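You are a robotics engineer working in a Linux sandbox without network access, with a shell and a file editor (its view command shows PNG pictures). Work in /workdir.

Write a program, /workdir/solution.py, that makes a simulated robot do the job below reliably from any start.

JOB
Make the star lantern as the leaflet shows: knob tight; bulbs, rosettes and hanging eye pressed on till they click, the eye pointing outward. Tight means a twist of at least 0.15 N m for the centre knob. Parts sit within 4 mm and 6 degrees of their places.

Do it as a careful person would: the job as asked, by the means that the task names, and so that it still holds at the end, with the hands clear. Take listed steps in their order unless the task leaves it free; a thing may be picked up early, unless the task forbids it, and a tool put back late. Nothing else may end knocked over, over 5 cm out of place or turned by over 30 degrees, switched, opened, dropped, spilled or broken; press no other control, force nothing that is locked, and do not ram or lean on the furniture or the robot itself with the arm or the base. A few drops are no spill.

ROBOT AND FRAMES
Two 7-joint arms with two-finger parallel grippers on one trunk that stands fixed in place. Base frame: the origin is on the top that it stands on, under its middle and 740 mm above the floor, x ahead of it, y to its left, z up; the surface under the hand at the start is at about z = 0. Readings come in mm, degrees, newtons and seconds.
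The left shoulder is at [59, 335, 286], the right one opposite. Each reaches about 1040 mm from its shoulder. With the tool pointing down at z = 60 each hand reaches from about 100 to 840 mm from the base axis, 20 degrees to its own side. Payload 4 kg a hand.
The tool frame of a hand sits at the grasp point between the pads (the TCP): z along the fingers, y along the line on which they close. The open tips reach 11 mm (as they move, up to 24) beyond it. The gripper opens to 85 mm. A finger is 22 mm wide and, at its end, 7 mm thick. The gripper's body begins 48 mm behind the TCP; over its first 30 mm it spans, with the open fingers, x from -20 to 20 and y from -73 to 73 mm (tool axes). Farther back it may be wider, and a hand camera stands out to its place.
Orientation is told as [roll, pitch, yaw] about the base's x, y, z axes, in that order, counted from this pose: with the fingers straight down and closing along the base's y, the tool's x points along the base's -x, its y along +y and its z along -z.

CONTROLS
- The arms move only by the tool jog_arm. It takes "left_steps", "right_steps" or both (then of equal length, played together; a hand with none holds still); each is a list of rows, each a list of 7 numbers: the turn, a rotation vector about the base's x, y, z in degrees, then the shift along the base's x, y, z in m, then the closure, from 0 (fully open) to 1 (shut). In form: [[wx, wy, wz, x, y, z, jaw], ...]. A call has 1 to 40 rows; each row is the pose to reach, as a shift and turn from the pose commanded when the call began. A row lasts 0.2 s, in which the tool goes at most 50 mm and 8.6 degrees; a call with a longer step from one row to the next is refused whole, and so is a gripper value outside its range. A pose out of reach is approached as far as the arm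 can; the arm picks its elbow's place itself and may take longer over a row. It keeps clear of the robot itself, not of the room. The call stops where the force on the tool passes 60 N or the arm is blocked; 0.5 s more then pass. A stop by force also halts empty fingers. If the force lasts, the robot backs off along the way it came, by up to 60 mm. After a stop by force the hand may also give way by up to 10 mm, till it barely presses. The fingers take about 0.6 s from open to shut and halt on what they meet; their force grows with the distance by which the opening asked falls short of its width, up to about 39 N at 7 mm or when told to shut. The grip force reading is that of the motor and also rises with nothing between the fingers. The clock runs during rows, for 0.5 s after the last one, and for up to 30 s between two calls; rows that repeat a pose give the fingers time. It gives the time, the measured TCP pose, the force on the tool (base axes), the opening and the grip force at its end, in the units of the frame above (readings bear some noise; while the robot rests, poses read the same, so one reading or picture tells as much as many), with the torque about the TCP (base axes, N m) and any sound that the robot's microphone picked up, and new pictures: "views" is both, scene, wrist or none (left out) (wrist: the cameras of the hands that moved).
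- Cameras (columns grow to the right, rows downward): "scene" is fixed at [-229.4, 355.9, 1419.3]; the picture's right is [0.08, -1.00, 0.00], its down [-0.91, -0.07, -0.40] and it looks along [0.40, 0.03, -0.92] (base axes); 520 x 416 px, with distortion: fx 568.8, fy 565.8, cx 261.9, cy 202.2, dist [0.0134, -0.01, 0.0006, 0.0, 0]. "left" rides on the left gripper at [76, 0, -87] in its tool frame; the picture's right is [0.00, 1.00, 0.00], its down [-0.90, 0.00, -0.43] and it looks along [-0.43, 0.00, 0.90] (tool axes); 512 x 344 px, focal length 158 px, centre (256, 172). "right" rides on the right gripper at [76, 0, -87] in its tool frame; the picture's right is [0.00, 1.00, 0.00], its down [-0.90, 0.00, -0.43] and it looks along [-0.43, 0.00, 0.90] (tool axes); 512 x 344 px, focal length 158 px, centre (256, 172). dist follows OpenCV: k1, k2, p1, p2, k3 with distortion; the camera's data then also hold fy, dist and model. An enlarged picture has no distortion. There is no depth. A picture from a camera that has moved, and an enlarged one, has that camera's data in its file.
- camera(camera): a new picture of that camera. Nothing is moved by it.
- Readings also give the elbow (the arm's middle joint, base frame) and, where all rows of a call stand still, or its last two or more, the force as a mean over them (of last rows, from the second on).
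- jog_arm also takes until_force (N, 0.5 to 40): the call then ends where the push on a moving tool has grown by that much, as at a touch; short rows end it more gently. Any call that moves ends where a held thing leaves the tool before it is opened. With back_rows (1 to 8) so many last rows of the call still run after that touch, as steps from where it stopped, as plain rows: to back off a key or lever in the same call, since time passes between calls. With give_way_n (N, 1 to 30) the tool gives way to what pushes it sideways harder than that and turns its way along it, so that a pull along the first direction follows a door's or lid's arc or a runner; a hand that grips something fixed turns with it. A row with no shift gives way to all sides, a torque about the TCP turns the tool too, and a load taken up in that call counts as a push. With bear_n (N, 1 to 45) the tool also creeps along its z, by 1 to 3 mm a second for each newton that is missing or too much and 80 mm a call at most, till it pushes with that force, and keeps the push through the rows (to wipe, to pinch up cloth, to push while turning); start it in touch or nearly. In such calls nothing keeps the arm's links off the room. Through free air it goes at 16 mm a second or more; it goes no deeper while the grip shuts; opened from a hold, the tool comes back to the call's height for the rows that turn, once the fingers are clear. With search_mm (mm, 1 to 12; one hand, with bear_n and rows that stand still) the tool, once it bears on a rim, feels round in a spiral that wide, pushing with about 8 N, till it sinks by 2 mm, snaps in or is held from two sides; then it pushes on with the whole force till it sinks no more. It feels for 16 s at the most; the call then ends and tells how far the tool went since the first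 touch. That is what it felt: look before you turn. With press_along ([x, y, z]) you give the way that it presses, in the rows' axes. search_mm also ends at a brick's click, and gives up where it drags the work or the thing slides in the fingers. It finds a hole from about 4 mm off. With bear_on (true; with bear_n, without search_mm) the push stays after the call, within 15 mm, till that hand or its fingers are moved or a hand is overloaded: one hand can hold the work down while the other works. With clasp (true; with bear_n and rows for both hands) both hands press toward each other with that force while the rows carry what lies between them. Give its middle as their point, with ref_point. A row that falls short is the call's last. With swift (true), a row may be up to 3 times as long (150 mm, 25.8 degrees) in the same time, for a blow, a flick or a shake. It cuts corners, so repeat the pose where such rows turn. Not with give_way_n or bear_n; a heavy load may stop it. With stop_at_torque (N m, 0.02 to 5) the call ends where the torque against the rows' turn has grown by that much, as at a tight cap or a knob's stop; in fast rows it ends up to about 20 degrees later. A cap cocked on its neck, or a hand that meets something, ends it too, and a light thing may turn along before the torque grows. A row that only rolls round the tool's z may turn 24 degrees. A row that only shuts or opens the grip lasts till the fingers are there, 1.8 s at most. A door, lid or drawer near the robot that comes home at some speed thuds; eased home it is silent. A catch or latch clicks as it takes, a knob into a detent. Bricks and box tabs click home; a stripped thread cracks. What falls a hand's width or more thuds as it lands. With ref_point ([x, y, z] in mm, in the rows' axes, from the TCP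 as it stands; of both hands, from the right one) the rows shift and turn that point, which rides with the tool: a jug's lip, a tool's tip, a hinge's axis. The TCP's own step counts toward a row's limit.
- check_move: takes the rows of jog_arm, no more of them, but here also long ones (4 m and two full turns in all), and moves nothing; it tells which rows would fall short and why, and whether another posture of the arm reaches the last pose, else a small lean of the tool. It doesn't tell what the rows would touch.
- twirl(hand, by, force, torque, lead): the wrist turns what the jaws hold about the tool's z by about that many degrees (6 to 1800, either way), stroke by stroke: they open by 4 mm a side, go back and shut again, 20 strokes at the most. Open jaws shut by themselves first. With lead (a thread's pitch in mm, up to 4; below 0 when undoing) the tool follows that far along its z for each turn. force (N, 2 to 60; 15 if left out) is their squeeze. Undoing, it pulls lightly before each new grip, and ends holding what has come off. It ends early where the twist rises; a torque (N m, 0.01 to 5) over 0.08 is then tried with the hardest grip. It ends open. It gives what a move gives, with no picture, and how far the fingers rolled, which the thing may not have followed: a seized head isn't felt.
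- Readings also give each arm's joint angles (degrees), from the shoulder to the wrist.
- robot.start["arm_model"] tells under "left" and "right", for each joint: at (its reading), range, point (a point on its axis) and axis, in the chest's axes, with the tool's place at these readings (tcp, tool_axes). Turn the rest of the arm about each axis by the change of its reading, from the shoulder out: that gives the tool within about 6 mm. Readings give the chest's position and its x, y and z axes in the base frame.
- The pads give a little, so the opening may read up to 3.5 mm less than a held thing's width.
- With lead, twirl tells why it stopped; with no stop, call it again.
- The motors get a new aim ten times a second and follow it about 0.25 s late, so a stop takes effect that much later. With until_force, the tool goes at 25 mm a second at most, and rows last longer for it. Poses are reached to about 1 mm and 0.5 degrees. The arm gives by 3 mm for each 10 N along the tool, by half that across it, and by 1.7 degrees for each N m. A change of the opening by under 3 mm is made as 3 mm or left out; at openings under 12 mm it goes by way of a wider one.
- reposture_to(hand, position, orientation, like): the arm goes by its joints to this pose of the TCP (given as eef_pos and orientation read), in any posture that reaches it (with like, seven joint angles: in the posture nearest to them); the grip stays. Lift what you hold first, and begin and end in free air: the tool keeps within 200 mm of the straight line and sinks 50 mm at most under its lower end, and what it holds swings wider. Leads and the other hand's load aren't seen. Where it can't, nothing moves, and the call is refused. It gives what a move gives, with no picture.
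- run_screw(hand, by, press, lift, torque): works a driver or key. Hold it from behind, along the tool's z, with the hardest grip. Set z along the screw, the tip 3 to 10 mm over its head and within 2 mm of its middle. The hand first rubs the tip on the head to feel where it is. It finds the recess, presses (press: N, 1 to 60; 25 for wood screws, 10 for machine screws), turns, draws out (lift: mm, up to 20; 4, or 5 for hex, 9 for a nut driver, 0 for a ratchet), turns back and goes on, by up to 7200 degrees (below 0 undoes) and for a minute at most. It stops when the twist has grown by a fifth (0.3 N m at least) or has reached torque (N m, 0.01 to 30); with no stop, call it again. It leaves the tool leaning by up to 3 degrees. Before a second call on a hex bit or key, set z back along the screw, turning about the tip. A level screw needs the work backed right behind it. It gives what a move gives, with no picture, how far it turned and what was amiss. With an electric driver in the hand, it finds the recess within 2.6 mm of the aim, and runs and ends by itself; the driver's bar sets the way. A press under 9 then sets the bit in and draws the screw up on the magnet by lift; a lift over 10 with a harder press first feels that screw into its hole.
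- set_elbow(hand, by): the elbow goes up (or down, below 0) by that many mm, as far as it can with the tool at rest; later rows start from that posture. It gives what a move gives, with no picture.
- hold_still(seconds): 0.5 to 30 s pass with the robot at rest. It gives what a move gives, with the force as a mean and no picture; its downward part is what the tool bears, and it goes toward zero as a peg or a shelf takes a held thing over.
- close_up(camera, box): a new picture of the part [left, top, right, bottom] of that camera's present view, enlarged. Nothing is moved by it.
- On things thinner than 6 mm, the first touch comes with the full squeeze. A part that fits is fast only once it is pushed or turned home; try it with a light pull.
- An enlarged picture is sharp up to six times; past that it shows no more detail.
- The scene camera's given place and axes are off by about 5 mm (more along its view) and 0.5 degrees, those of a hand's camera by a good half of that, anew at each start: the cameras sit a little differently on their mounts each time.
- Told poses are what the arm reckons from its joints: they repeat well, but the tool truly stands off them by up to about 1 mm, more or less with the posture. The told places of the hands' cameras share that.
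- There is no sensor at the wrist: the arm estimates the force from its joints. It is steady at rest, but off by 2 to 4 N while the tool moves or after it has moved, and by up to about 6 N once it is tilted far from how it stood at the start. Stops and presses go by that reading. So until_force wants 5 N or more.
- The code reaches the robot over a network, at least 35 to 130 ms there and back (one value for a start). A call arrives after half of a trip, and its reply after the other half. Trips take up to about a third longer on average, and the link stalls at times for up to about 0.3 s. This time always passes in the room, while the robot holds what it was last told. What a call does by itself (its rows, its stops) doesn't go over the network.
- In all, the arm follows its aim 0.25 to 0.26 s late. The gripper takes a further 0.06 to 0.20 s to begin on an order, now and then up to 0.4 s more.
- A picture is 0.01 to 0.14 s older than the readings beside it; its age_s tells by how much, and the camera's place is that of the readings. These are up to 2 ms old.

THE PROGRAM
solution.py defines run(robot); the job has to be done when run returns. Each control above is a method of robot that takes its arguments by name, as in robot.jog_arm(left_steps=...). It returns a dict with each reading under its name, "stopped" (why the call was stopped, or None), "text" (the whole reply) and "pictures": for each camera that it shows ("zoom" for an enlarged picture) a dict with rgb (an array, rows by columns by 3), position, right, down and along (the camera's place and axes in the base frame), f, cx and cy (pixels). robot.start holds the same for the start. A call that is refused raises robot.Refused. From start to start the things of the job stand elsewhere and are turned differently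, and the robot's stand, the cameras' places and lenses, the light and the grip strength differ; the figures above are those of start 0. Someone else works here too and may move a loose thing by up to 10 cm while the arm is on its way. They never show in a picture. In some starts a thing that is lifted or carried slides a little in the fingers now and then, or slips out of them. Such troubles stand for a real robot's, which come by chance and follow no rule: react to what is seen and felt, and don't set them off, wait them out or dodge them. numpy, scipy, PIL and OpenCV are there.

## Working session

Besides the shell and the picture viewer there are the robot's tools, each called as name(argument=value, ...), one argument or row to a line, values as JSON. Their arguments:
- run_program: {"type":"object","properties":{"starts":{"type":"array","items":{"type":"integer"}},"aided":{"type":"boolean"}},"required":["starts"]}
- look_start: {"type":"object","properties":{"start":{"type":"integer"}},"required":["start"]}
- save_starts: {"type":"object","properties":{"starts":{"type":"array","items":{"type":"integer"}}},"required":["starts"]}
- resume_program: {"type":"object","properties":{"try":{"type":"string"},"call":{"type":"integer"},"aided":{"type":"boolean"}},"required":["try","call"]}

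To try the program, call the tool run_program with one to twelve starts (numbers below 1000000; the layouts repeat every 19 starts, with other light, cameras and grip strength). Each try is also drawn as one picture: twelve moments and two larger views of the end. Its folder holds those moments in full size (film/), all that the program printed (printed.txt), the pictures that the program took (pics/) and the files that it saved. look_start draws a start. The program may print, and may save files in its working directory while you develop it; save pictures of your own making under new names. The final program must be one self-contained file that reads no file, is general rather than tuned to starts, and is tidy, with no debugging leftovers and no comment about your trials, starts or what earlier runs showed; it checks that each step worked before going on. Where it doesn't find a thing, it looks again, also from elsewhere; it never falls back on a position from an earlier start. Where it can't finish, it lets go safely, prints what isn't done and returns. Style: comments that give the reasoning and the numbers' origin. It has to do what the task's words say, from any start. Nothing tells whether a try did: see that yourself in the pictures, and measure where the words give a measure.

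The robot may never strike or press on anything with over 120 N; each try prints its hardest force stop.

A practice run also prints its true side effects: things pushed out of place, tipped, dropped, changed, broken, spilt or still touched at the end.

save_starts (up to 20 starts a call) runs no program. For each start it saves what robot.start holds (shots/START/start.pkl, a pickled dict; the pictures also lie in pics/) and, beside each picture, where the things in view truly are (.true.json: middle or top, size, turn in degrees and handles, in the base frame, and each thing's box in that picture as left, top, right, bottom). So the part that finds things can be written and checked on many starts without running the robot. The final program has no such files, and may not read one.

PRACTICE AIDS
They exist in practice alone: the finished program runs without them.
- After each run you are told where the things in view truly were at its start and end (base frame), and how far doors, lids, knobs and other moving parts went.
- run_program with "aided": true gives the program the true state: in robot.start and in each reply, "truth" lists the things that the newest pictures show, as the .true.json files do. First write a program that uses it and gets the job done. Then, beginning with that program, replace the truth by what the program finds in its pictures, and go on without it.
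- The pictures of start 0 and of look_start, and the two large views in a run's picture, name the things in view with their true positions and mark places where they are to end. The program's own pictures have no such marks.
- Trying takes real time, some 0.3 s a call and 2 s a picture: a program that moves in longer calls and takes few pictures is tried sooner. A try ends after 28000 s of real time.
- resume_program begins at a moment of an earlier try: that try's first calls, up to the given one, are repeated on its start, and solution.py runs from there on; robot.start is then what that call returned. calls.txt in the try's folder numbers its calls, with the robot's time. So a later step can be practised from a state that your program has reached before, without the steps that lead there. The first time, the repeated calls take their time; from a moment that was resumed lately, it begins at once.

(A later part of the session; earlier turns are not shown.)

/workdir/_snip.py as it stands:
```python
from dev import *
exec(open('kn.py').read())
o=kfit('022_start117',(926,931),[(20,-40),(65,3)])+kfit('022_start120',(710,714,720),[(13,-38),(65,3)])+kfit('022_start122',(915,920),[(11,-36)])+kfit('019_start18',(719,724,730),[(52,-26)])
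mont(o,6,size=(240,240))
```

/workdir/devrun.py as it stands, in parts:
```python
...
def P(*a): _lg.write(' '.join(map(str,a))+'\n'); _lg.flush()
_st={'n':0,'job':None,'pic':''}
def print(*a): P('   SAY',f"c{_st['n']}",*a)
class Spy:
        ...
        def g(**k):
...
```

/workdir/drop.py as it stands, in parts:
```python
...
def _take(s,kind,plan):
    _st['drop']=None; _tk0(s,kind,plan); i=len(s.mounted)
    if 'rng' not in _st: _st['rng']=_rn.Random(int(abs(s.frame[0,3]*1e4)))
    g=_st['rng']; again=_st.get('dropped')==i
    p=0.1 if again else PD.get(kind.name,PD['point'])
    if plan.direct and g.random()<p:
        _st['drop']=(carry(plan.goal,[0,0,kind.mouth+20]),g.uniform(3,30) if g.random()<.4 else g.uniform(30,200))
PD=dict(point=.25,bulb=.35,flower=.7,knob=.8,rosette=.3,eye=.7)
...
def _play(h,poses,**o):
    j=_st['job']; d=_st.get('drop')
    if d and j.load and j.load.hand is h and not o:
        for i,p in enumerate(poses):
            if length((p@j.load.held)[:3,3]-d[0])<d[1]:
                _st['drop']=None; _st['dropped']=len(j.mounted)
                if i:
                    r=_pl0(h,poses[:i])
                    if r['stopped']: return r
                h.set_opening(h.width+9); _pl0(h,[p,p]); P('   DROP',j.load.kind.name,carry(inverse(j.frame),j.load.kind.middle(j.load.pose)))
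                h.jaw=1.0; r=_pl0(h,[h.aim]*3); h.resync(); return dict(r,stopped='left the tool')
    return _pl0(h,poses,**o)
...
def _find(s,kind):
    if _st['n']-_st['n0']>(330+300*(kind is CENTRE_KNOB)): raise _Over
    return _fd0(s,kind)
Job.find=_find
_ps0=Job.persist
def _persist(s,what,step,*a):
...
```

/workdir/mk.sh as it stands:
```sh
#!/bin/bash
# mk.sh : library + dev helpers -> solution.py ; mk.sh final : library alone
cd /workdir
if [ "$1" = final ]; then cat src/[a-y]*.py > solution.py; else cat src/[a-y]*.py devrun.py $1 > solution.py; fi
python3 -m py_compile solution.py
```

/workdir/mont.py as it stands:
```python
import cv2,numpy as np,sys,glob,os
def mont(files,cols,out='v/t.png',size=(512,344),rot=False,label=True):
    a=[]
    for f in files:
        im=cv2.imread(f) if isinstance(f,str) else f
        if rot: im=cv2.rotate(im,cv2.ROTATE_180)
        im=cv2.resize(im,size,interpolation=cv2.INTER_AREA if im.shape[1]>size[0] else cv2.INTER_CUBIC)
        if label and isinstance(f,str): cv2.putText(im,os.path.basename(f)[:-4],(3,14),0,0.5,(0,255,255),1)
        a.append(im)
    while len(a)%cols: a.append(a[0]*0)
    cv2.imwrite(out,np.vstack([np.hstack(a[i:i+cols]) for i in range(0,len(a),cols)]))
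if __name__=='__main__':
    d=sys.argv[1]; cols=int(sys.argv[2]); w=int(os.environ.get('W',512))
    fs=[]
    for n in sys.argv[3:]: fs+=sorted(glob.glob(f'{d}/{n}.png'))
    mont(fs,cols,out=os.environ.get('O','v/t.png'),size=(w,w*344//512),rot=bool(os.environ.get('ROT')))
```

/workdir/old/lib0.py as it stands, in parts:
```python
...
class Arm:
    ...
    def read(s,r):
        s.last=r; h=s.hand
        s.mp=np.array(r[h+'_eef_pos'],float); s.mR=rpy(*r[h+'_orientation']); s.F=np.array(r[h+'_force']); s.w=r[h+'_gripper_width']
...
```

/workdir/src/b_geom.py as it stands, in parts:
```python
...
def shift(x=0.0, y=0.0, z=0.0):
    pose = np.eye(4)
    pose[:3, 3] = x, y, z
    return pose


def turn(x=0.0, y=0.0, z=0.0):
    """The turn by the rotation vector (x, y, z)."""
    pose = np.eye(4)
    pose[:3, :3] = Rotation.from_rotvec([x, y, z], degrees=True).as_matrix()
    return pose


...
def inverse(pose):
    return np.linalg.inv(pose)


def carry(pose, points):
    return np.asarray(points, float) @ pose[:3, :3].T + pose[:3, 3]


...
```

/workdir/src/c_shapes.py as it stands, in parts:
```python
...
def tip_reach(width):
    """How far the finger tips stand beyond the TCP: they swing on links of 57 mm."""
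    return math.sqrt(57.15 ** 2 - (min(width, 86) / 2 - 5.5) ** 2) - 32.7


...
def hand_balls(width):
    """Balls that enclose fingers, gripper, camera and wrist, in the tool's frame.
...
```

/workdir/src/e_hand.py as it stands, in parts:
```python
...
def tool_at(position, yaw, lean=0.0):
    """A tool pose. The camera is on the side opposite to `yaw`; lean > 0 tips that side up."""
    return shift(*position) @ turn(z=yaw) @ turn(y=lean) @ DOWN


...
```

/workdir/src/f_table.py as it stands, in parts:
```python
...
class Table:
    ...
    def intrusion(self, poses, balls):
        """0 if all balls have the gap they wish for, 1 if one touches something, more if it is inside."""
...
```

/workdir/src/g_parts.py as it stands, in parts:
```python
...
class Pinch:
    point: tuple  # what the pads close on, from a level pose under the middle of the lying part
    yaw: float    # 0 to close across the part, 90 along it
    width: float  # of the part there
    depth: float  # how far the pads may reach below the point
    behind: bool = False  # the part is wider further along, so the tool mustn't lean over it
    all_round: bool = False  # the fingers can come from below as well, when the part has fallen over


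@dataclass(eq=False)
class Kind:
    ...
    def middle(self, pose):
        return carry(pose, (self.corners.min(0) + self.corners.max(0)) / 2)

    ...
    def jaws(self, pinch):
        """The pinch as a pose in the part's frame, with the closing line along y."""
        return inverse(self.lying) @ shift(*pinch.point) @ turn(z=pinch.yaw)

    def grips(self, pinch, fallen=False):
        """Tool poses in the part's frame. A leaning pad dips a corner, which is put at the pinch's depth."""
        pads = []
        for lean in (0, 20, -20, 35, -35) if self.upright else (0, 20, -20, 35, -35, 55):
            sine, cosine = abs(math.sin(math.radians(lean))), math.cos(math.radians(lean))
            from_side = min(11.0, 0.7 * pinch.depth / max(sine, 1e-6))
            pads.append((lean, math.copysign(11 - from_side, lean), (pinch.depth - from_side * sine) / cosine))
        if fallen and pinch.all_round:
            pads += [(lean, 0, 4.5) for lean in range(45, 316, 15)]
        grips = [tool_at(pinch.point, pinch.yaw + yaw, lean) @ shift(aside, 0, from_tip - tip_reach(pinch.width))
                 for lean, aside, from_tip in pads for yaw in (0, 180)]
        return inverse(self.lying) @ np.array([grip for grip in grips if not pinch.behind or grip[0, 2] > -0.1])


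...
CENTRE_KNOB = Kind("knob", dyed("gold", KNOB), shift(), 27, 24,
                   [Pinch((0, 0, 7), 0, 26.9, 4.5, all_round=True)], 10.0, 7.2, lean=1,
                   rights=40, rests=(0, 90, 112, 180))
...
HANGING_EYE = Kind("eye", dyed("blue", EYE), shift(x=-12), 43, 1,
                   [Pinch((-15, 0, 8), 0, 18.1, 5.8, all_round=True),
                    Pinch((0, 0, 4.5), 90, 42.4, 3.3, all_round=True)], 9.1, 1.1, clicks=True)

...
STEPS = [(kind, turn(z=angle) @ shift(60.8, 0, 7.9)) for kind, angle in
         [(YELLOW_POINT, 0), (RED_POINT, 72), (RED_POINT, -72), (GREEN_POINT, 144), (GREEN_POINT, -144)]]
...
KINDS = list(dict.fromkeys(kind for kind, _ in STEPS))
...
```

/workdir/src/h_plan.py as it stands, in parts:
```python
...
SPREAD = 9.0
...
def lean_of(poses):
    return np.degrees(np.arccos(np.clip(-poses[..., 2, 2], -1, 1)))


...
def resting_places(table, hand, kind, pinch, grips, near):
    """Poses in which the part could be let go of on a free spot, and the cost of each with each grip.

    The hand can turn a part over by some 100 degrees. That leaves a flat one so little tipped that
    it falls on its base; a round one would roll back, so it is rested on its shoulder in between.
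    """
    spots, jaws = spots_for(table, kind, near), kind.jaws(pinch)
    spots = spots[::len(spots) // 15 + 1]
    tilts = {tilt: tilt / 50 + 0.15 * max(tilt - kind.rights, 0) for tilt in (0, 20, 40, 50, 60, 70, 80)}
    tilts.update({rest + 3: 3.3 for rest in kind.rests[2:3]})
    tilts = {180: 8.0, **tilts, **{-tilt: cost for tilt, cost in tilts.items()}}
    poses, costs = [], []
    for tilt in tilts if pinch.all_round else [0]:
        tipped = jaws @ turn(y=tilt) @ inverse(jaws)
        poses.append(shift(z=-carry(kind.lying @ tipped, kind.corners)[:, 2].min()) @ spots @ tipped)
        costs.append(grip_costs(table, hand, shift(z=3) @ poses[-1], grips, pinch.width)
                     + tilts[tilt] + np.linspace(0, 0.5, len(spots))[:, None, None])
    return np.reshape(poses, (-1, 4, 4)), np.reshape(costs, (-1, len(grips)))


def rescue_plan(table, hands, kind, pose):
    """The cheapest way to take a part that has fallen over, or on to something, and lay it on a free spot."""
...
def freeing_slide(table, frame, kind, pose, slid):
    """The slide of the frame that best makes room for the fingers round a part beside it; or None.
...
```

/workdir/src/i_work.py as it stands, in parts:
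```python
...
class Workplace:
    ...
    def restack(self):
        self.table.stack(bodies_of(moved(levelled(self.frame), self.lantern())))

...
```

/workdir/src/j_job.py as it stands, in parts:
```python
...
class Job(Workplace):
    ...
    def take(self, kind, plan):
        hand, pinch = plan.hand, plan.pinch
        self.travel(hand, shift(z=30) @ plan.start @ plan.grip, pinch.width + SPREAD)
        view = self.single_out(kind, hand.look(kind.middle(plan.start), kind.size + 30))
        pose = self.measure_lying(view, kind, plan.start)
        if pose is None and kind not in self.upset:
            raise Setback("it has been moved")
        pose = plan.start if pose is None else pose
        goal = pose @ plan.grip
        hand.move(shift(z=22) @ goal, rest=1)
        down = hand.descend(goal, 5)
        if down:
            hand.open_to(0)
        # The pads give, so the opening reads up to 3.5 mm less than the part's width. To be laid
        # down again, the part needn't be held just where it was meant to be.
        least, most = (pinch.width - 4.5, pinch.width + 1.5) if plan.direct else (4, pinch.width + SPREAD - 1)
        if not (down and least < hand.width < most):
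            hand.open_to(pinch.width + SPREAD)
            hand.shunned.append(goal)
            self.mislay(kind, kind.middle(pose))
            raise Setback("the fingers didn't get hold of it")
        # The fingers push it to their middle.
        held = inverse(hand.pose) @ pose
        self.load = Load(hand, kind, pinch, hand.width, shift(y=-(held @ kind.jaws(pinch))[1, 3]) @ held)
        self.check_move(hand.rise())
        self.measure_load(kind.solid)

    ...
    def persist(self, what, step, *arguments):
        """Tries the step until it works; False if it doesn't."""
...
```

```bash
cd /workdir && python3 - <<'E'
def sub(p,old,new):
    s=open(p).read(); assert s.count(old)==1,(p,old); open(p,'w').write(s.replace(old,new))
G='src/g_parts.py'; H='src/h_plan.py'
sub(G,"""    all_round: bool = False  # the fingers can come from below as well, when the part has fallen over
""","""    all_round: bool = False  # the fingers can come from below as well, when the part has fallen over
    roll: float = 0  # 90 to close on its top and bottom, when it stands on its edge
""")
sub(G,"""shift(*pinch.point) @ turn(z=pinch.yaw)
""","""shift(*pinch.point) @ turn(z=pinch.yaw) @ turn(x=pinch.roll)
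""")
sub(G,"""        grips = [tool_at(pinch.point, pinch.yaw + yaw, lean) @ shift(aside, 0, from_tip - tip_reach(pinch.width))
                 for lean, aside, from_tip in pads for yaw in (0, 180)]
        return inverse(self.lying) @ np.array(""","""        grips = [tool_at((0, 0, 0), yaw, lean) @ shift(aside, 0, from_tip - tip_reach(pinch.width))
                 for lean, aside, from_tip in pads for yaw in (0, 180)]
        return self.jaws(pinch) @ np.array(""")
sub(G,"""                    Pinch((0, 0, 4.5), 90, 42.4, 3.3, all_round=True)], 9.1, 1.1, clicks=True)""",
"""                    Pinch((0, 0, 4.5), 90, 42.4, 3.3, all_round=True),
                    Pinch((-12, 0, 7.1), 0, 14.2, 4.5, all_round=True, roll=90)], 9.1, 1.1, clicks=True)""")
sub(H,"""    poses, costs = [], []
    for tilt in tilts if pinch.all_round else [0]:
        tipped = jaws @ turn(y=tilt) @ inverse(jaws)
""","""    if pinch.roll:
        # Held by top and bottom it can only be stood on its edge again, to be turned over with another pinch.
        tilts = {0: 8.0, 180: 8.0}
    poses, costs = [], []
    for tilt in tilts if pinch.all_round else [0]:
        tipped = jaws @ turn(x=-pinch.roll) @ turn(y=tilt) @ inverse(jaws)
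""")
E
grep -n "def job_of" -A14 dev.py; grep -n "def things" -A6 dev.py; cat p
```

```text
102:def job_of(p):
103-    j=Job.__new__(Job); j.frame=p['frame']; j.mounted=p['mounted']; return j
104-def event(run,n,kind):
105-    """the three views of the ANYWAY fit that ended at picture n, and the true thing"""
106-    import re
107-    line=[l for l in open(f'/workdir/runs/{run}/log.txt') if f'p{n:04d} ANYWAY' in l][0]
108-    mid=np.array(re.findall(r'\[([^]]*)\]',line)[0].split(),float)
109-    ns=pics(run,n-40,n); c=[]
110-    for m in ns[:-2]:
111-        v,p=pv(run,m)
112-        if v.f>170: c.append((length(v.project(mid)-[256,172]),m))
113-    near=[m for d,m in c if d<130]; first=near[-1] if near else min(c)[1]
114-    vs=[]
115-    for m in (first,*ns[-2:]):
116-        v,p=pv(run,m); vs.append(job_of(p).single_out(kind,v))
100:def things(p):
101-    tr=p['truth']; return (tr['things'] if isinstance(tr,dict) else tr) or []
102-def job_of(p):
103-    j=Job.__new__(Job); j.frame=p['frame']; j.mounted=p['mounted']; return j
104-def event(run,n,kind):
105-    """the three views of the ANYWAY fit that ended at picture n, and the true thing"""
106-    import re
#!/bin/bash
# run a python snippet from stdin with dev imported
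cd /workdir; (echo "from dev import *"; cat) > /workdir/_snip.py; python3 /workdir/_snip.py "$@"
```

```bash
cd /workdir && ./mk.sh && head -12 dev.py && ./p <<'E'
import glob,pickle as pk
class R:
    Refused=Exception
def load(run):
    f=sorted(glob.glob(f'/workdir/runs/{run}/state*.pk'),key=lambda s:int(s.split('state')[-1][:-3]))
    q=[pk.load(open(x,'rb')) for x in f]; q=[x for x in q if len(x['mounted'])==17][1]
    r=R(); r.start=pk.load(open(f"/workdir/shots/{int(run.split('start')[1])%19}/start.pkl",'rb')); j=Job(r)
    j.frame=q['frame']; j.mounted=[(KINDS[k],p) for k,p in q['mounted']]
    t=j.table; t.bare,t.foreign=(np.unpackbits(b)[:t.bare.size].reshape(t.bare.shape)>0 for b in q['table'][:2]); t.tall=cv2.imdecode(q['table'][2],-1).astype(float); j.restack()
    return j
k=HANGING_EYE
for run,mid,hd in (('026_start141',(526,254.5),-1),('026_start143',(580.5,-79.3),17),('026_start141',(450,50),40)):
    j=load(run)
    for roll in (90,-90):
      for flip in (0,180):
        T=turn(z=hd+flip)@turn(y=-11)@turn(x=roll); T=shift(*mid)@shift(*-k.middle(T)[:2])@shift(z=-carry(T,k.corners)[:,2].min())@T
        p=rescue_plan(j.table,j.hands,k,T); b=hand_balls(p.pinch.width+SPREAD)
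        print(run,roll,flip,f'{p.cost:.1f}',k.pinches.index(p.pinch),p.goal[:2,3].round(),round(k.tilt(p.goal)),'lean',lean_of(p.start@p.grip).round(),lean_of(p.goal@p.grip).round(),'intr',j.table.intrusion(p.start@p.grip,b).round(2), 'slide',freeing_slide(j.table,j.frame,k,T,np.zeros(3)))
E
```

```text
import glob,pickle,os,sys,json,types,time
from mont import mont
for f in sorted(glob.glob('/workdir/src/[a-y]*.py')): exec(compile(open(f).read(),f,'exec'))
np.set_printoptions(precision=2,suppress=True,linewidth=160)
def ld(d,n): return pickle.load(open(glob.glob(f'/workdir/runs/{d}/{n}.pkl' if os.path.isdir(f'/workdir/runs/{d}') else f'/workdir/runs/{d}*/{n}.pkl')[0],'rb'))
def draw(view,shape,pose,k=1,im=None):
    if im is None: im=cv2.resize(np.clip(view.rgb[:,:,::-1],0,255).astype(np.uint8),None,fx=k,fy=k,interpolation=cv2.INTER_CUBIC)
    ic=inverse(view.eye)@pose
    p,n,c=outline(view,shape,ic,3.0)
    if len(p)==0: return im
    px=view.to_pixels(carry(ic,p)); o=find_edges(view,px,n,c,3)
    for q,oo in zip(px,o):
026_start141 90 0 46.1 1 [550. 153.] 20 lean 32.0 40.0 intr 2.17 slide [-21.45  18.     0.  ]
026_start141 90 180 10.8 1 [549. 151.] 40 lean 11.0 50.0 intr 0.93 slide [-2.43 13.79  0.  ]
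026_start141 -90 0 42.1 2 [528. 167.] 90 lean 9.0 20.0 intr 1.86 slide [-2.43 13.79  0.  ]
026_start141 -90 180 10.2 1 [528. 163.] 40 lean 11.0 50.0 intr 0.89 slide [-3.65 20.68  0.  ]
026_start143 90 0 9.6 2 [420. 174.] 90 lean 11.0 0.0 intr 0.14 slide None
026_start143 90 180 54.7 2 [ 528. -207.] 90 lean 49.0 60.0 intr 2.17 slide [ 4.86 27.57  0.  ]
026_start143 -90 0 9.4 2 [ 528. -193.] 90 lean 31.0 20.0 intr 0.0 slide None
026_start143 -90 180 54.6 2 [500. 186.] 90 lean 49.0 60.0 intr 2.17 slide None
026_start141 90 0 1.8 1 [510.  -7.] 20 lean 19.0 55.0 intr 0.0 slide None
026_start141 90 180 1.8 1 [471.  45.] 20 lean 19.0 55.0 intr 0.0 slide None
026_start141 -90 0 1.8 1 [450.  33.] 20 lean 19.0 55.0 intr 0.0 slide None
026_start141 -90 180 1.8 1 [465.  91.] 20 lean 19.0 55.0 intr 0.0 slide None
```

```bash
cd /workdir && python3 - <<'E'
def sub(p,old,new):
    s=open(p).read(); assert s.count(old)==1,(p,old); open(p,'w').write(s.replace(old,new))
G='src/g_parts.py'
sub(G,"""                    Pinch((-12, 0, 7.1), 0, 14.2, 4.5, all_round=True, roll=90)]""","""                    Pinch((10, 0, 3), 0, 6.1, 3, all_round=True, roll=90),
                    Pinch((-12, 0, 7.1), 0, 14.2, 4.5, all_round=True, roll=90)]""")
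sub('src/j_job.py',"if plan.direct else (4, pinch.width","if plan.direct else (3, pinch.width")
E
cp _snip.py /tmp/s1.py; python3 /tmp/s1.py 2>&1 | tail -1 >/dev/null; PYTHONPATH=/workdir python3 /tmp/s1.py | head -8
```

```text
Traceback (most recent call last):
  File "/tmp/s1.py", line 1, in <module>
    from dev import *
  File "/workdir/dev.py", line 2, in <module>
    from mont import mont
  File "/workdir/mont.py", line 1, in <module>
    import cv2,numpy as np,sys,glob,os
ModuleNotFoundError: No module named 'cv2'
```

```bash
cd /workdir && tail -n +2 /tmp/s1.py | ./p | head -8
```

```text
026_start141 90 0 11.0 2 [569. 173.] 90 lean 19.0 30.0 intr 0.3 slide [-21.45  18.     0.  ]
026_start141 90 180 10.8 1 [549. 151.] 40 lean 11.0 50.0 intr 0.93 slide [-2.43 13.79  0.  ]
026_start141 -90 0 9.4 2 [537. 148.] 90 lean 31.0 20.0 intr 0.0 slide [-7.   12.12  0.  ]
026_start141 -90 180 10.2 1 [528. 163.] 40 lean 11.0 50.0 intr 0.89 slide [-3.65 20.68  0.  ]
026_start143 90 0 10.2 3 [420. 174.] 90 lean 11.0 0.0 intr 0.14 slide None
026_start143 90 180 9.4 2 [ 553. -349.] 90 lean 19.0 30.0 intr 0.0 slide None
026_start143 -90 0 10.0 3 [ 528. -193.] 90 lean 31.0 20.0 intr 0.0 slide None
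026_start143 -90 180 9.4 2 [488. 203.] 90 lean 9.0 20.0 intr 0.0 slide None
```

```bash
cd /workdir && python3 - <<'E'
s=open('drop.py').read()
s=s.replace("p=0.1 if again else PD.get(kind.name,PD['point'])","p=float(_st.get('nd',0)<4 and _st['n']<720)")
s=s.replace("g.uniform(3,30) if g.random()<.4 else g.uniform(30,200)","g.uniform(2,20)")
s=s.replace("_st['drop']=None; _st['dropped']=len(j.mounted)","_st['drop']=None; _st['dropped']=len(j.mounted); _st['nd']=_st.get('nd',0)+1; _st['n0']=_st['n']")
s=s[:s.index("_ps0=Job.persist")]
s+='''
def _build(s):
    if not s.persist('frame',s.prepare): return
    STEPS[:]=STEPS[-1:]; _st['n0']=_st['n']
    try:
        for _ in range(2):
            if s.persist('eye',s.mount,*STEPS[0]): P('   RESULT ok',_st.get('nd')); break
    except _Over: P('   RESULT GAVEUP',_st.get('nd'))
Job.build=_build
'''
s=s.replace(">(330+300*(kind is CENTRE_KNOB))",">400")
open('ex9.py','w').write(s)
E
./mk.sh ex9.py && grep -n "nd" ex9.py | cut -c1-140 | head
```

```text
3:import random as _rn
6:def _take(s,kind,plan):
7:    _st['drop']=None; _tk0(s,kind,plan); i=len(s.mounted)
8:    if 'rng' not in _st: _st['rng']=_rn.Random(int(abs(s.frame[0,3]*1e4)))
10:    p=float(_st.get('nd',0)<4 and _st['n']<720)
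11:    if plan.direct and g.random()<p:
12:        _st['drop']=(carry(plan.goal,[0,0,kind.mouth+20]),g.uniform(2,20))
15:_pl0=Hand.play
18:    if d and j.load and j.load.hand is h and not o:
21:                _st['drop']=None; _st['dropped']=len(j.mounted); _st['nd']=_st.get('nd',0)+1; _st['n0']=_st['n']
```

run_program(
  starts=[146,147,148,149,150,151,152,153,154,155,156,157],
  aided=true,
)

```text
start 146: the program ran to its end; ended at 978 s after 607 calls; force stops 0; side effects: none; picture: runs/027_start146/film.png
truly, at the start (base frame, mm): yellow star point middle [242.0, 213.0, 11.0], turned -107.0 degrees; red star point middle [510.0, 217.0, 11.0], turned -79.0 degrees; green star point middle [504.0, 378.0, 11.0], turned -98.0 degrees; green star point middle [379.0, 199.0, 11.0], turned -82.0 degrees; red star point middle [398.0, 356.0, 11.0], turned -84.0 degrees; centre flower middle [592.0, -258.0, 7.0], turned -74.0 degrees; fairy bulb middle [194.0, -215.0, 9.0], turned 100.0 degrees; fairy bulb middle [267.0, -232.0, 9.0], turned 148.0 degrees; fairy bulb middle [260.0, -284.0, 9.0], turned 93.0 degrees; fairy bulb middle [516.0, -260.0, 9.0], turned 107.0 degrees; fairy bulb middle [258.0, -463.0, 9.0], turned 80.0 degrees; white rosette middle [409.0, -408.0, 11.0], turned 63.0 degrees; white rosette middle [557.0, -410.0, 11.0], turned -35.0 degrees; white rosette middle [736.0, -329.0, 11.0], turned 31.0 degrees; white rosette middle [392.0, -254.0, 11.0], turned -164.0 degrees; white rosette middle [395.0, -484.0, 11.0], turned -154.0 degrees
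truly, at the end (base frame, mm): yellow star point middle [242.0, 213.0, 11.0], turned -107.0 degrees; red star point middle [510.0, 217.0, 11.0], turned -79.0 degrees; green star point middle [504.0, 378.0, 11.0], turned -98.0 degrees; green star point middle [379.0, 199.0, 11.0], turned -82.0 degrees; red star point middle [398.0, 356.0, 11.0], turned -84.0 degrees; centre flower middle [592.0, -258.0, 7.0], turned -74.0 degrees; fairy bulb middle [194.0, -215.0, 9.0], turned 100.0 degrees; fairy bulb middle [267.0, -232.0, 9.0], turned 148.0 degrees; fairy bulb middle [260.0, -284.0, 9.0], turned 93.0 degrees; fairy bulb middle [516.0, -260.0, 9.0], turned 107.0 degrees; white rosette middle [409.0, -408.0, 11.0], turned 63.0 degrees; white rosette middle [557.0, -410.0, 11.0], turned -35.0 degrees; white rosette middle [736.0, -329.0, 11.0], turned 31.0 degrees; white rosette middle [392.0, -254.0, 11.0], turned -164.0 degrees; white rosette middle [395.0, -484.0, 11.0], turned -154.0 degrees; centre knob middle [568.0, -351.0, 10.0], turned -144.0 degrees

start 147: the program ran to its end; ended at 711 s after 423 calls; force stops 0; side effects: none; picture: runs/027_start147/film.png
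truly, at the start (base frame, mm): yellow star point middle [161.0, 205.0, 11.0], turned -81.0 degrees; red star point middle [480.0, 185.0, 11.0], turned 99.0 degrees; green star point middle [451.0, 342.0, 11.0], turned -140.0 degrees; green star point middle [295.0, 154.0, 11.0], turned -78.0 degrees; red star point middle [264.0, 300.0, 11.0], turned -93.0 degrees; centre flower middle [510.0, -359.0, 7.0], turned -80.0 degrees; fairy bulb middle [377.0, -475.0, 9.0], turned 74.0 degrees; fairy bulb middle [263.0, -268.0, 9.0], turned -179.0 degrees; fairy bulb middle [201.0, -453.0, 9.0], turned 93.0 degrees; fairy bulb middle [147.0, -296.0, 9.0], turned -69.0 degrees; fairy bulb middle [477.0, -469.0, 9.0], turned 32.0 degrees; white rosette middle [373.0, -296.0, 11.0], turned -11.0 degrees; white rosette middle [359.0, -400.0, 11.0], turned 104.0 degrees; white rosette middle [562.0, -478.0, 11.0], turned -131.0 degrees; white rosette middle [484.0, -528.0, 11.0], turned 123.0 degrees; white rosette middle [653.0, -381.0, 11.0], turned 83.0 degrees
truly, at the end (base frame, mm): yellow star point middle [161.0, 205.0, 11.0], turned -81.0 degrees; red star point middle [480.0, 185.0, 11.0], turned 99.0 degrees; green star point middle [451.0, 342.0, 11.0], turned -140.0 degrees; green star point middle [295.0, 154.0, 11.0], turned -78.0 degrees; red star point middle [264.0, 300.0, 11.0], turned -93.0 degrees; centre flower middle [510.0, -359.0, 7.0], turned -80.0 degrees; fairy bulb middle [377.0, -475.0, 9.0], turned 74.0 degrees; fairy bulb middle [263.0, -268.0, 9.0], turned -179.0 degrees; fairy bulb middle [201.0, -453.0, 9.0], turned 93.0 degrees; fairy bulb middle [147.0, -296.0, 9.0], turned -69.0 degrees; fairy bulb middle [477.0, -469.0, 9.0],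 turned 32.0 degrees; white rosette middle [373.0, -296.0, 11.0], turned -11.0 degrees; white rosette middle [359.0, -400.0, 11.0], turned 104.0 degrees; white rosette middle [562.0, -478.0, 11.0], turned -131.0 degrees; white rosette middle [484.0, -528.0, 11.0], turned 123.0 degrees; white rosette middle [653.0, -381.0, 11.0], turned 83.0 degrees

start 148: the program ran to its end; ended at 1286 s after 750 calls; force stops 0; side effects: none; picture: runs/027_start148/film.png
truly, at the start (base frame, mm): yellow star point middle [284.0, 196.0, 11.0], turned -89.0 degrees; red star point middle [536.0, 226.0, 11.0], turned -80.0 degrees; green star point middle [460.0, 344.0, 11.0], turned -90.0 degrees; green star point middle [414.0, 212.0, 11.0], turned -91.0 degrees; red star point middle [304.0, 354.0, 11.0], turned -74.0 degrees; centre flower middle [630.0, -466.0, 7.0], turned -105.0 degrees; fairy bulb middle [147.0, -219.0, 9.0], turned 46.0 degrees; fairy bulb middle [276.0, -231.0, 9.0], turned -71.0 degrees; fairy bulb middle [633.0, -362.0, 9.0], turned -29.0 degrees; fairy bulb middle [201.0, -310.0, 9.0], turned -1.0 degrees; fairy bulb middle [274.0, -353.0, 9.0], turned 129.0 degrees; white rosette middle [196.0, -379.0, 11.0], turned -48.0 degrees; white rosette middle [494.0, -295.0, 11.0], turned 125.0 degrees; white rosette middle [389.0, -372.0, 11.0], turned -28.0 degrees; white rosette middle [696.0, -334.0, 11.0], turned 166.0 degrees; white rosette middle [410.0, -246.0, 11.0], turned -139.0 degrees
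truly, at the end (base frame, mm): yellow star point middle [284.0, 196.0, 11.0], turned -89.0 degrees; red star point middle [536.0, 226.0, 11.0], turned -80.0 degrees; green star point middle [460.0, 344.0, 11.0], turned -90.0 degrees; green star point middle [414.0, 212.0, 11.0], turned -91.0 degrees; centre flower middle [630.0, -466.0, 7.0], turned -105.0 degrees; fairy bulb middle [147.0, -219.0, 9.0], turned 46.0 degrees; fairy bulb middle [276.0, -231.0, 9.0], turned -71.0 degrees; fairy bulb middle [633.0, -362.0, 9.0], turned -29.0 degrees; fairy bulb middle [201.0, -310.0, 9.0], turned -1.0 degrees; fairy bulb middle [274.0, -353.0, 9.0], turned 129.0 degrees; white rosette middle [196.0, -379.0, 11.0], turned -48.0 degrees; white rosette middle [494.0, -295.0, 11.0], turned 125.0 degrees; white rosette middle [389.0, -372.0, 11.0], turned -28.0 degrees; white rosette middle [696.0, -334.0, 11.0], turned 166.0 degrees; white rosette middle [410.0, -246.0, 11.0], turned -139.0 degrees; centre knob middle [573.0, -280.0, 10.0], turned -88.0 degrees

start 149: the program ran to its end; ended at 856 s after 520 calls; force stops 0; side effects: none; picture: runs/027_start149/film.png
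truly, at the start (base frame, mm): yellow star point middle [274.0, 180.0, 11.0], turned -164.0 degrees; red star point middle [512.0, 206.0, 11.0], turned -88.0 degrees; green star point middle [628.0, 347.0, 11.0], turned -102.0 degrees; green star point middle [413.0, 207.0, 11.0], turned -93.0 degrees; red star point middle [404.0, 366.0, 11.0], turned -141.0 degrees; centre flower middle [450.0, -257.0, 7.0], turned -122.0 degrees; fairy bulb middle [149.0, -149.0, 9.0], turned 4.0 degrees; fairy bulb middle [235.0, -252.0, 9.0], turned -58.0 degrees; fairy bulb middle [560.0, -339.0, 9.0], turned -99.0 degrees; fairy bulb middle [527.0, -464.0, 9.0], turned 141.0 degrees; fairy bulb middle [418.0, -343.0, 9.0], turned 71.0 degrees; white rosette middle [537.0, -277.0, 11.0], turned -10.0 degrees; white rosette middle [416.0, -406.0, 11.0], turned 49.0 degrees; white rosette middle [153.0, -258.0, 11.0], turned 152.0 degrees; white rosette middle [193.0, -79.0, 11.0], turned -158.0 degrees; white rosette middle [583.0, -414.0, 11.0], turned -77.0 degrees
truly, at the end (base frame, mm): yellow star point middle [274.0, 180.0, 11.0], turned -164.0 degrees; red star point middle [512.0, 206.0, 11.0], turned -88.0 degrees; green star point middle [628.0, 347.0, 11.0], turned -102.0 degrees; green star point middle [413.0, 207.0, 11.0], turned -93.0 degrees; red star point middle [404.0, 366.0, 11.0], turned -141.0 degrees; centre flower middle [450.0, -257.0, 7.0], turned -122.0 degrees; fairy bulb middle [149.0, -149.0, 9.0], turned 4.0 degrees; fairy bulb middle [235.0, -252.0, 9.0], turned -58.0 degrees; fairy bulb middle [560.0, -339.0, 9.0], turned -99.0 degrees; fairy bulb middle [527.0, -464.0, 9.0], turned 141.0 degrees; fairy bulb middle [418.0, -343.0,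 9.0], turned 71.0 degrees; white rosette middle [537.0, -277.0, 11.0], turned -10.0 degrees; white rosette middle [416.0, -406.0, 11.0], turned 49.0 degrees; white rosette middle [153.0, -258.0, 11.0], turned 152.0 degrees; white rosette middle [193.0, -79.0, 11.0], turned -158.0 degrees; white rosette middle [583.0, -414.0, 11.0], turned -77.0 degrees

start 150: the program ran to its end; ended at 990 s after 578 calls; force stops 0; side effects: none; picture: runs/027_start150/film.png
truly, at the start (base frame, mm): yellow star point middle [164.0, 185.0, 11.0], turned -157.0 degrees; red star point middle [520.0, 207.0, 11.0], turned -90.0 degrees; green star point middle [486.0, 365.0, 11.0], turned 89.0 degrees; green star point middle [363.0, 208.0, 11.0], turned -102.0 degrees; red star point middle [364.0, 364.0, 11.0], turned 42.0 degrees; centre flower middle [565.0, -275.0, 7.0], turned -90.0 degrees; fairy bulb middle [417.0, -358.0, 9.0], turned -152.0 degrees; fairy bulb middle [556.0, -412.0, 9.0], turned 99.0 degrees; fairy bulb middle [240.0, -470.0, 9.0], turned -14.0 degrees; fairy bulb middle [419.0, -307.0, 9.0], turned -153.0 degrees; fairy bulb middle [199.0, -170.0, 9.0], turned -49.0 degrees; white rosette middle [628.0, -393.0, 11.0], turned -130.0 degrees; white rosette middle [267.0, -249.0, 11.0], turned 81.0 degrees; white rosette middle [420.0, -246.0, 11.0], turned 32.0 degrees; white rosette middle [462.0, -454.0, 11.0], turned 110.0 degrees; white rosette middle [171.0, -331.0, 11.0], turned 115.0 degrees
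truly, at the end (base frame, mm): yellow star point middle [164.0, 185.0, 11.0], turned -157.0 degrees; red star point middle [520.0, 207.0, 11.0], turned -90.0 degrees; green star point middle [486.0, 365.0, 11.0], turned 89.0 degrees; green star point middle [363.0, 208.0, 11.0], turned -102.0 degrees; red star point middle [364.0, 364.0, 11.0], turned 42.0 degrees; centre flower middle [565.0, -275.0, 7.0], turned -90.0 degrees; fairy bulb middle [417.0, -358.0, 9.0], turned -152.0 degrees; fairy bulb middle [556.0, -412.0, 9.0], turned 99.0 degrees; fairy bulb middle [240.0, -470.0, 9.0], turned -14.0 degrees; fairy bulb middle [419.0, -307.0, 9.0], turned -153.0 degrees; fairy bulb middle [199.0, -170.0, 9.0], turned -49.0 degrees; white rosette middle [628.0, -393.0, 11.0], turned -130.0 degrees; white rosette middle [267.0, -249.0, 11.0], turned 81.0 degrees; white rosette middle [420.0, -246.0, 11.0], turned 32.0 degrees; white rosette middle [462.0, -454.0, 11.0], turned 110.0 degrees; white rosette middle [171.0, -331.0, 11.0], turned 115.0 degrees

start 151: the program ran to its end; ended at 903 s after 521 calls; force stops 0; side effects: none; picture: runs/027_start151/film.png
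truly, at the start (base frame, mm): yellow star point middle [148.0, 597.0, 11.0], turned 157.0 degrees; red star point middle [616.0, 619.0, 11.0], turned 95.0 degrees; green star point middle [476.0, 630.0, 11.0], turned -124.0 degrees; green star point middle [398.0, 482.0, 11.0], turned 162.0 degrees; red star point middle [316.0, 650.0, 11.0], turned -90.0 degrees; centre flower middle [642.0, -157.0, 7.0], turned 162.0 degrees; fairy bulb middle [176.0, 54.0, 9.0], turned -169.0 degrees; fairy bulb middle [452.0, -42.0, 9.0], turned -145.0 degrees; fairy bulb middle [641.0, 56.0, 9.0], turned 21.0 degrees; fairy bulb middle [474.0, -146.0, 9.0], turned 172.0 degrees; fairy bulb middle [402.0, 33.0, 9.0], turned 11.0 degrees; white rosette middle [574.0, -47.0, 11.0], turned 52.0 degrees; white rosette middle [264.0, -113.0, 11.0], turned -91.0 degrees; white rosette middle [216.0, -12.0, 11.0], turned 89.0 degrees; white rosette middle [468.0, 52.0, 11.0], turned -165.0 degrees; white rosette middle [584.0, 23.0, 11.0], turned -170.0 degrees
truly, at the end (base frame, mm): yellow star point middle [148.0, 597.0, 11.0], turned 157.0 degrees; red star point middle [616.0, 619.0, 11.0], turned 95.0 degrees; green star point middle [398.0, 482.0, 11.0], turned 162.0 degrees; red star point middle [316.0, 650.0, 11.0], turned -90.0 degrees; centre flower middle [642.0, -157.0, 7.0], turned 162.0 degrees; fairy bulb middle [176.0, 54.0, 9.0], turned -169.0 degrees; fairy bulb middle [452.0, -42.0, 9.0], turned -145.0 degrees; fairy bulb middle [641.0, 56.0, 9.0], turned 21.0 degrees; fairy bulb middle [474.0, -146.0, 9.0], turned 172.0 degrees; fairy bulb middle [402.0, 33.0, 9.0], turned 11.0 degrees; white rosette middle [574.0, -47.0, 11.0], turned 52.0 degrees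; white rosette middle [264.0, -113.0, 11.0], turned -91.0 degrees; white rosette middle [216.0, -12.0, 11.0], turned 89.0 degrees; white rosette middle [468.0, 52.0, 11.0], turned -165.0 degrees; white rosette middle [584.0, 23.0, 11.0], turned -170.0 degrees; centre knob middle [217.0, -173.0, 10.0], turned -10.0 degrees

start 152: the program ran to its end; ended at 1033 s after 642 calls; force stops 0; side effects: none; picture: runs/027_start152/film.png
truly, at the start (base frame, mm): yellow star point middle [160.0, 596.0, 11.0], turned 123.0 degrees; red star point middle [568.0, 645.0, 11.0], turned -14.0 degrees; green star point middle [462.0, 764.0, 11.0], turned -10.0 degrees; green star point middle [385.0, 603.0, 11.0], turned -57.0 degrees; red star point middle [256.0, 752.0, 11.0], turned 161.0 degrees; centre flower middle [584.0, 117.0, 7.0], turned -88.0 degrees; fairy bulb middle [110.0, 127.0, 9.0], turned 109.0 degrees; fairy bulb middle [370.0, -64.0, 9.0], turned 78.0 degrees; fairy bulb middle [510.0, 167.0, 9.0], turned 125.0 degrees; fairy bulb middle [201.0, 178.0, 9.0], turned -122.0 degrees; fairy bulb middle [619.0, -81.0, 9.0], turned 15.0 degrees; white rosette middle [663.0, -23.0, 11.0], turned 117.0 degrees; white rosette middle [702.0, 42.0, 11.0], turned -178.0 degrees; white rosette middle [149.0, -5.0, 11.0], turned 4.0 degrees; white rosette middle [431.0, -31.0, 11.0], turned 28.0 degrees; white rosette middle [504.0, 77.0, 11.0], turned -70.0 degrees
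truly, at the end (base frame, mm): yellow star point middle [160.0, 596.0, 11.0], turned 123.0 degrees; red star point middle [568.0, 645.0, 11.0], turned -14.0 degrees; green star point middle [462.0, 764.0, 11.0], turned -10.0 degrees; green star point middle [385.0, 603.0, 11.0], turned -57.0 degrees; red star point middle [256.0, 752.0, 11.0], turned 161.0 degrees; centre flower middle [584.0, 117.0, 7.0], turned -88.0 degrees; fairy bulb middle [110.0, 127.0, 9.0], turned 109.0 degrees; fairy bulb middle [370.0, -64.0, 9.0], turned 78.0 degrees; fairy bulb middle [510.0, 167.0, 9.0], turned 125.0 degrees; fairy bulb middle [201.0, 178.0, 9.0], turned -122.0 degrees; fairy bulb middle [619.0, -81.0, 9.0], turned 15.0 degrees; white rosette middle [663.0, -23.0, 11.0], turned 117.0 degrees; white rosette middle [702.0, 42.0, 11.0], turned -178.0 degrees; white rosette middle [149.0, -5.0, 11.0], turned 4.0 degrees; white rosette middle [431.0, -31.0, 11.0], turned 28.0 degrees; white rosette middle [504.0, 77.0, 11.0], turned -70.0 degrees

start 153: the program ran to its end; ended at 793 s after 450 calls; force stops 0; side effects: none; picture: runs/027_start153/film.png
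truly, at the start (base frame, mm): yellow star point middle [146.0, 133.0, 11.0], turned -61.0 degrees; red star point middle [660.0, 274.0, 11.0], turned 82.0 degrees; green star point middle [536.0, 346.0, 11.0], turned -78.0 degrees; green star point middle [310.0, 217.0, 11.0], turned -102.0 degrees; red star point middle [374.0, 350.0, 11.0], turned -171.0 degrees; centre flower middle [442.0, -271.0, 7.0], turned 83.0 degrees; fairy bulb middle [164.0, -69.0, 9.0], turned 117.0 degrees; fairy bulb middle [475.0, -375.0, 9.0], turned 91.0 degrees; fairy bulb middle [245.0, -426.0, 9.0], turned 110.0 degrees; fairy bulb middle [131.0, -141.0, 9.0], turned 141.0 degrees; fairy bulb middle [399.0, -354.0, 9.0], turned 177.0 degrees; white rosette middle [183.0, -281.0, 11.0], turned 83.0 degrees; white rosette middle [459.0, -460.0, 11.0], turned -10.0 degrees; white rosette middle [259.0, -278.0, 11.0], turned -92.0 degrees; white rosette middle [609.0, -291.0, 11.0], turned 78.0 degrees; white rosette middle [390.0, -420.0, 11.0], turned -13.0 degrees
truly, at the end (base frame, mm): yellow star point middle [146.0, 133.0, 11.0], turned -61.0 degrees; red star point middle [660.0, 274.0, 11.0], turned 82.0 degrees; green star point middle [536.0, 346.0, 11.0], turned -78.0 degrees; green star point middle [310.0, 217.0, 11.0], turned -102.0 degrees; red star point middle [374.0, 350.0, 11.0], turned -171.0 degrees; centre flower middle [442.0, -271.0, 7.0], turned 83.0 degrees; fairy bulb middle [164.0, -69.0, 9.0], turned 117.0 degrees; fairy bulb middle [131.0, -141.0, 9.0], turned 141.0 degrees; fairy bulb middle [399.0, -354.0, 9.0], turned 177.0 degrees; white rosette middle [183.0, -281.0, 11.0], turned 83.0 degrees; white rosette middle [459.0, -460.0, 11.0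], turned -10.0 degrees; white rosette middle [259.0, -278.0, 11.0], turned -92.0 degrees; white rosette middle [609.0, -291.0, 11.0], turned 78.0 degrees; white rosette middle [390.0, -420.0, 11.0], turned -13.0 degrees; hanging eye middle [571.0, -39.0, 16.0], turned -90.0 degrees; leaflet middle [694.0, -40.0, 133.0], turned -90.0 degrees

start 154: the program ran to its end; ended at 1330 s after 704 calls; force stops 0; side effects: star frame is still touched; picture: runs/027_start154/film.png
truly, at the start (base frame, mm): yellow star point middle [212.0, 167.0, 11.0], turned -95.0 degrees; red star point middle [470.0, 161.0, 11.0], turned -76.0 degrees; green star point middle [470.0, 322.0, 11.0], turned 0.0 degrees; green star point middle [370.0, 158.0, 11.0], turned -90.0 degrees; red star point middle [330.0, 302.0, 11.0], turned -108.0 degrees; centre flower middle [477.0, -316.0, 7.0], turned -101.0 degrees; fairy bulb middle [381.0, -461.0, 9.0], turned 162.0 degrees; fairy bulb middle [435.0, -412.0, 9.0], turned -115.0 degrees; fairy bulb middle [218.0, -314.0, 9.0], turned 144.0 degrees; fairy bulb middle [531.0, -412.0, 9.0], turned 52.0 degrees; fairy bulb middle [179.0, -510.0, 9.0], turned -118.0 degrees; white rosette middle [377.0, -516.0, 11.0], turned -41.0 degrees; white rosette middle [392.0, -307.0, 11.0], turned 152.0 degrees; white rosette middle [154.0, -430.0, 11.0], turned 136.0 degrees; white rosette middle [447.0, -500.0, 11.0], turned 138.0 degrees; white rosette middle [638.0, -440.0, 11.0], turned 39.0 degrees
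truly, at the end (base frame, mm): yellow star point middle [212.0, 167.0, 11.0], turned -95.0 degrees; red star point middle [470.0, 161.0, 11.0], turned -76.0 degrees; green star point middle [470.0, 322.0, 11.0], turned 0.0 degrees; green star point middle [370.0, 158.0, 11.0], turned -90.0 degrees; red star point middle [330.0, 302.0, 11.0], turned -108.0 degrees; centre flower middle [477.0, -316.0, 7.0], turned -101.0 degrees; fairy bulb middle [381.0, -461.0, 9.0], turned 162.0 degrees; fairy bulb middle [435.0, -412.0, 9.0], turned -115.0 degrees; fairy bulb middle [218.0, -314.0, 9.0], turned 144.0 degrees; fairy bulb middle [531.0, -412.0, 9.0], turned 52.0 degrees; fairy bulb middle [179.0, -510.0, 9.0], turned -118.0 degrees; white rosette middle [377.0, -516.0, 11.0], turned -41.0 degrees; white rosette middle [392.0, -307.0, 11.0], turned 152.0 degrees; white rosette middle [154.0, -430.0, 11.0], turned 136.0 degrees; white rosette middle [447.0, -500.0, 11.0], turned 138.0 degrees; white rosette middle [638.0, -440.0, 11.0], turned 39.0 degrees

start 155: the program ran to its end; ended at 923 s after 562 calls; force stops 0; side effects: none; picture: runs/027_start155/film.png
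truly, at the start (base frame, mm): yellow star point middle [115.0, 677.0, 11.0], turned 145.0 degrees; red star point middle [495.0, 733.0, 11.0], turned -88.0 degrees; green star point middle [539.0, 893.0, 11.0], turned 29.0 degrees; green star point middle [382.0, 699.0, 11.0], turned -93.0 degrees; red star point middle [326.0, 862.0, 11.0], turned -84.0 degrees; centre flower middle [471.0, 239.0, 7.0], turned -112.0 degrees; fairy bulb middle [192.0, 377.0, 9.0], turned 61.0 degrees; fairy bulb middle [196.0, 267.0, 9.0], turned 126.0 degrees; fairy bulb middle [668.0, 184.0, 9.0], turned 66.0 degrees; fairy bulb middle [273.0, 248.0, 9.0], turned 55.0 degrees; fairy bulb middle [568.0, 90.0, 9.0], turned 75.0 degrees; white rosette middle [273.0, 128.0, 11.0], turned 35.0 degrees; white rosette middle [379.0, 258.0, 11.0], turned 2.0 degrees; white rosette middle [474.0, 24.0, 11.0], turned 107.0 degrees; white rosette middle [410.0, 39.0, 11.0], turned -71.0 degrees; white rosette middle [414.0, 130.0, 11.0], turned 40.0 degrees
truly, at the end (base frame, mm): yellow star point middle [115.0, 677.0, 11.0], turned 145.0 degrees; red star point middle [495.0, 733.0, 11.0], turned -88.0 degrees; green star point middle [539.0, 893.0, 11.0], turned 29.0 degrees; green star point middle [382.0, 699.0, 11.0], turned -93.0 degrees; red star point middle [326.0, 862.0, 11.0], turned -84.0 degrees; centre flower middle [471.0, 239.0, 7.0], turned -112.0 degrees; fairy bulb middle [196.0, 267.0, 9.0], turned 126.0 degrees; fairy bulb middle [668.0, 184.0, 9.0], turned 66.0 degrees; fairy bulb middle [273.0, 248.0, 9.0], turned 55.0 degrees; fairy bulb middle [568.0, 90.0, 9.0], turned 75.0 degrees; white rosette middle [273.0, 128.0, 11.0], turned 35.0 degrees; white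 rosette middle [379.0, 258.0, 11.0], turned 2.0 degrees; white rosette middle [474.0, 24.0, 11.0], turned 107.0 degrees; white rosette middle [410.0, 39.0, 11.0], turned -71.0 degrees; white rosette middle [414.0, 130.0, 11.0], turned 40.0 degrees; centre knob middle [136.0, 59.0, 10.0], turned -76.0 degrees

start 156: the program ran to its end; ended at 789 s after 461 calls; force stops 0; side effects: none; picture: runs/027_start156/film.png
truly, at the start (base frame, mm): yellow star point middle [239.0, 222.0, 11.0], turned -79.0 degrees; red star point middle [500.0, 211.0, 11.0], turned -95.0 degrees; green star point middle [626.0, 291.0, 11.0], turned -93.0 degrees; green star point middle [405.0, 214.0, 11.0], turned -90.0 degrees; red star point middle [353.0, 355.0, 11.0], turned -77.0 degrees; centre flower middle [565.0, -275.0, 7.0], turned -90.0 degrees; fairy bulb middle [481.0, -218.0, 9.0], turned -173.0 degrees; fairy bulb middle [503.0, -286.0, 9.0], turned -94.0 degrees; fairy bulb middle [386.0, -492.0, 9.0], turned -131.0 degrees; fairy bulb middle [263.0, -486.0, 9.0], turned 75.0 degrees; fairy bulb middle [672.0, -329.0, 9.0], turned -150.0 degrees; white rosette middle [407.0, -292.0, 11.0], turned 121.0 degrees; white rosette middle [117.0, -237.0, 11.0], turned -80.0 degrees; white rosette middle [172.0, -390.0, 11.0], turned 166.0 degrees; white rosette middle [481.0, -357.0, 11.0], turned 133.0 degrees; white rosette middle [571.0, -461.0, 11.0], turned 40.0 degrees
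truly, at the end (base frame, mm): yellow star point middle [239.0, 222.0, 11.0], turned -79.0 degrees; red star point middle [500.0, 211.0, 11.0], turned -95.0 degrees; green star point middle [626.0, 291.0, 11.0], turned -93.0 degrees; green star point middle [405.0, 214.0, 11.0], turned -90.0 degrees; red star point middle [353.0, 355.0, 11.0], turned -77.0 degrees; centre flower middle [565.0, -275.0, 7.0], turned -90.0 degrees; fairy bulb middle [481.0, -218.0, 9.0], turned -173.0 degrees; fairy bulb middle [503.0, -286.0, 9.0], turned -94.0 degrees; fairy bulb middle [386.0, -492.0, 9.0], turned -131.0 degrees; fairy bulb middle [263.0, -486.0, 9.0], turned 75.0 degrees; fairy bulb middle [672.0, -329.0, 9.0], turned -150.0 degrees; white rosette middle [407.0, -292.0, 11.0], turned 121.0 degrees; white rosette middle [117.0, -237.0, 11.0], turned -80.0 degrees; white rosette middle [172.0, -390.0, 11.0], turned 166.0 degrees; white rosette middle [481.0, -357.0, 11.0], turned 133.0 degrees; white rosette middle [571.0, -461.0, 11.0], turned 40.0 degrees

start 157: the program ran to its end; ended at 1157 s after 692 calls; force stops 0; side effects: none; picture: runs/027_start157/film.png
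truly, at the start (base frame, mm): yellow star point middle [123.0, 178.0, 11.0], turned 42.0 degrees; red star point middle [523.0, 219.0, 11.0], turned -92.0 degrees; green star point middle [447.0, 371.0, 11.0], turned 31.0 degrees; green star point middle [372.0, 199.0, 11.0], turned -95.0 degrees; red star point middle [225.0, 362.0, 11.0], turned 179.0 degrees; centre flower middle [581.0, -281.0, 7.0], turned -84.0 degrees; fairy bulb middle [267.0, -350.0, 9.0], turned 163.0 degrees; fairy bulb middle [216.0, -446.0, 9.0], turned 147.0 degrees; fairy bulb middle [660.0, -481.0, 9.0], turned 57.0 degrees; fairy bulb middle [356.0, -481.0, 8.0], turned -66.0 degrees; fairy bulb middle [439.0, -468.0, 9.0], turned -75.0 degrees; white rosette middle [461.0, -305.0, 11.0], turned -80.0 degrees; white rosette middle [457.0, -232.0, 11.0], turned -128.0 degrees; white rosette middle [446.0, -399.0, 11.0], turned -116.0 degrees; white rosette middle [737.0, -348.0, 11.0], turned 170.0 degrees; white rosette middle [184.0, -271.0, 11.0], turned -124.0 degrees
truly, at the end (base frame, mm): yellow star point middle [123.0, 178.0, 11.0], turned 42.0 degrees; red star point middle [523.0, 219.0, 11.0], turned -92.0 degrees; green star point middle [447.0, 371.0, 11.0], turned 31.0 degrees; green star point middle [372.0, 201.0, 11.0], turned -95.0 degrees; red star point middle [225.0, 362.0, 11.0], turned 179.0 degrees; centre flower middle [581.0, -281.0, 7.0], turned -84.0 degrees; fairy bulb middle [267.0, -350.0, 9.0], turned 163.0 degrees; fairy bulb middle [216.0, -446.0, 9.0], turned 147.0 degrees; fairy bulb middle [660.0, -481.0, 9.0], turned 57.0 degrees; fairy bulb middle [356.0, -481.0, 8.0], turned -66.0 degrees; fairy bulb middle [439.0, -468.0, 9.0],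 turned -75.0 degrees; white rosette middle [461.0, -305.0, 11.0], turned -80.0 degrees; white rosette middle [457.0, -232.0, 11.0], turned -128.0 degrees; white rosette middle [446.0, -399.0, 11.0], turned -116.0 degrees; white rosette middle [737.0, -348.0, 11.0], turned 170.0 degrees; white rosette middle [184.0, -271.0, 11.0], turned -124.0 degrees
```

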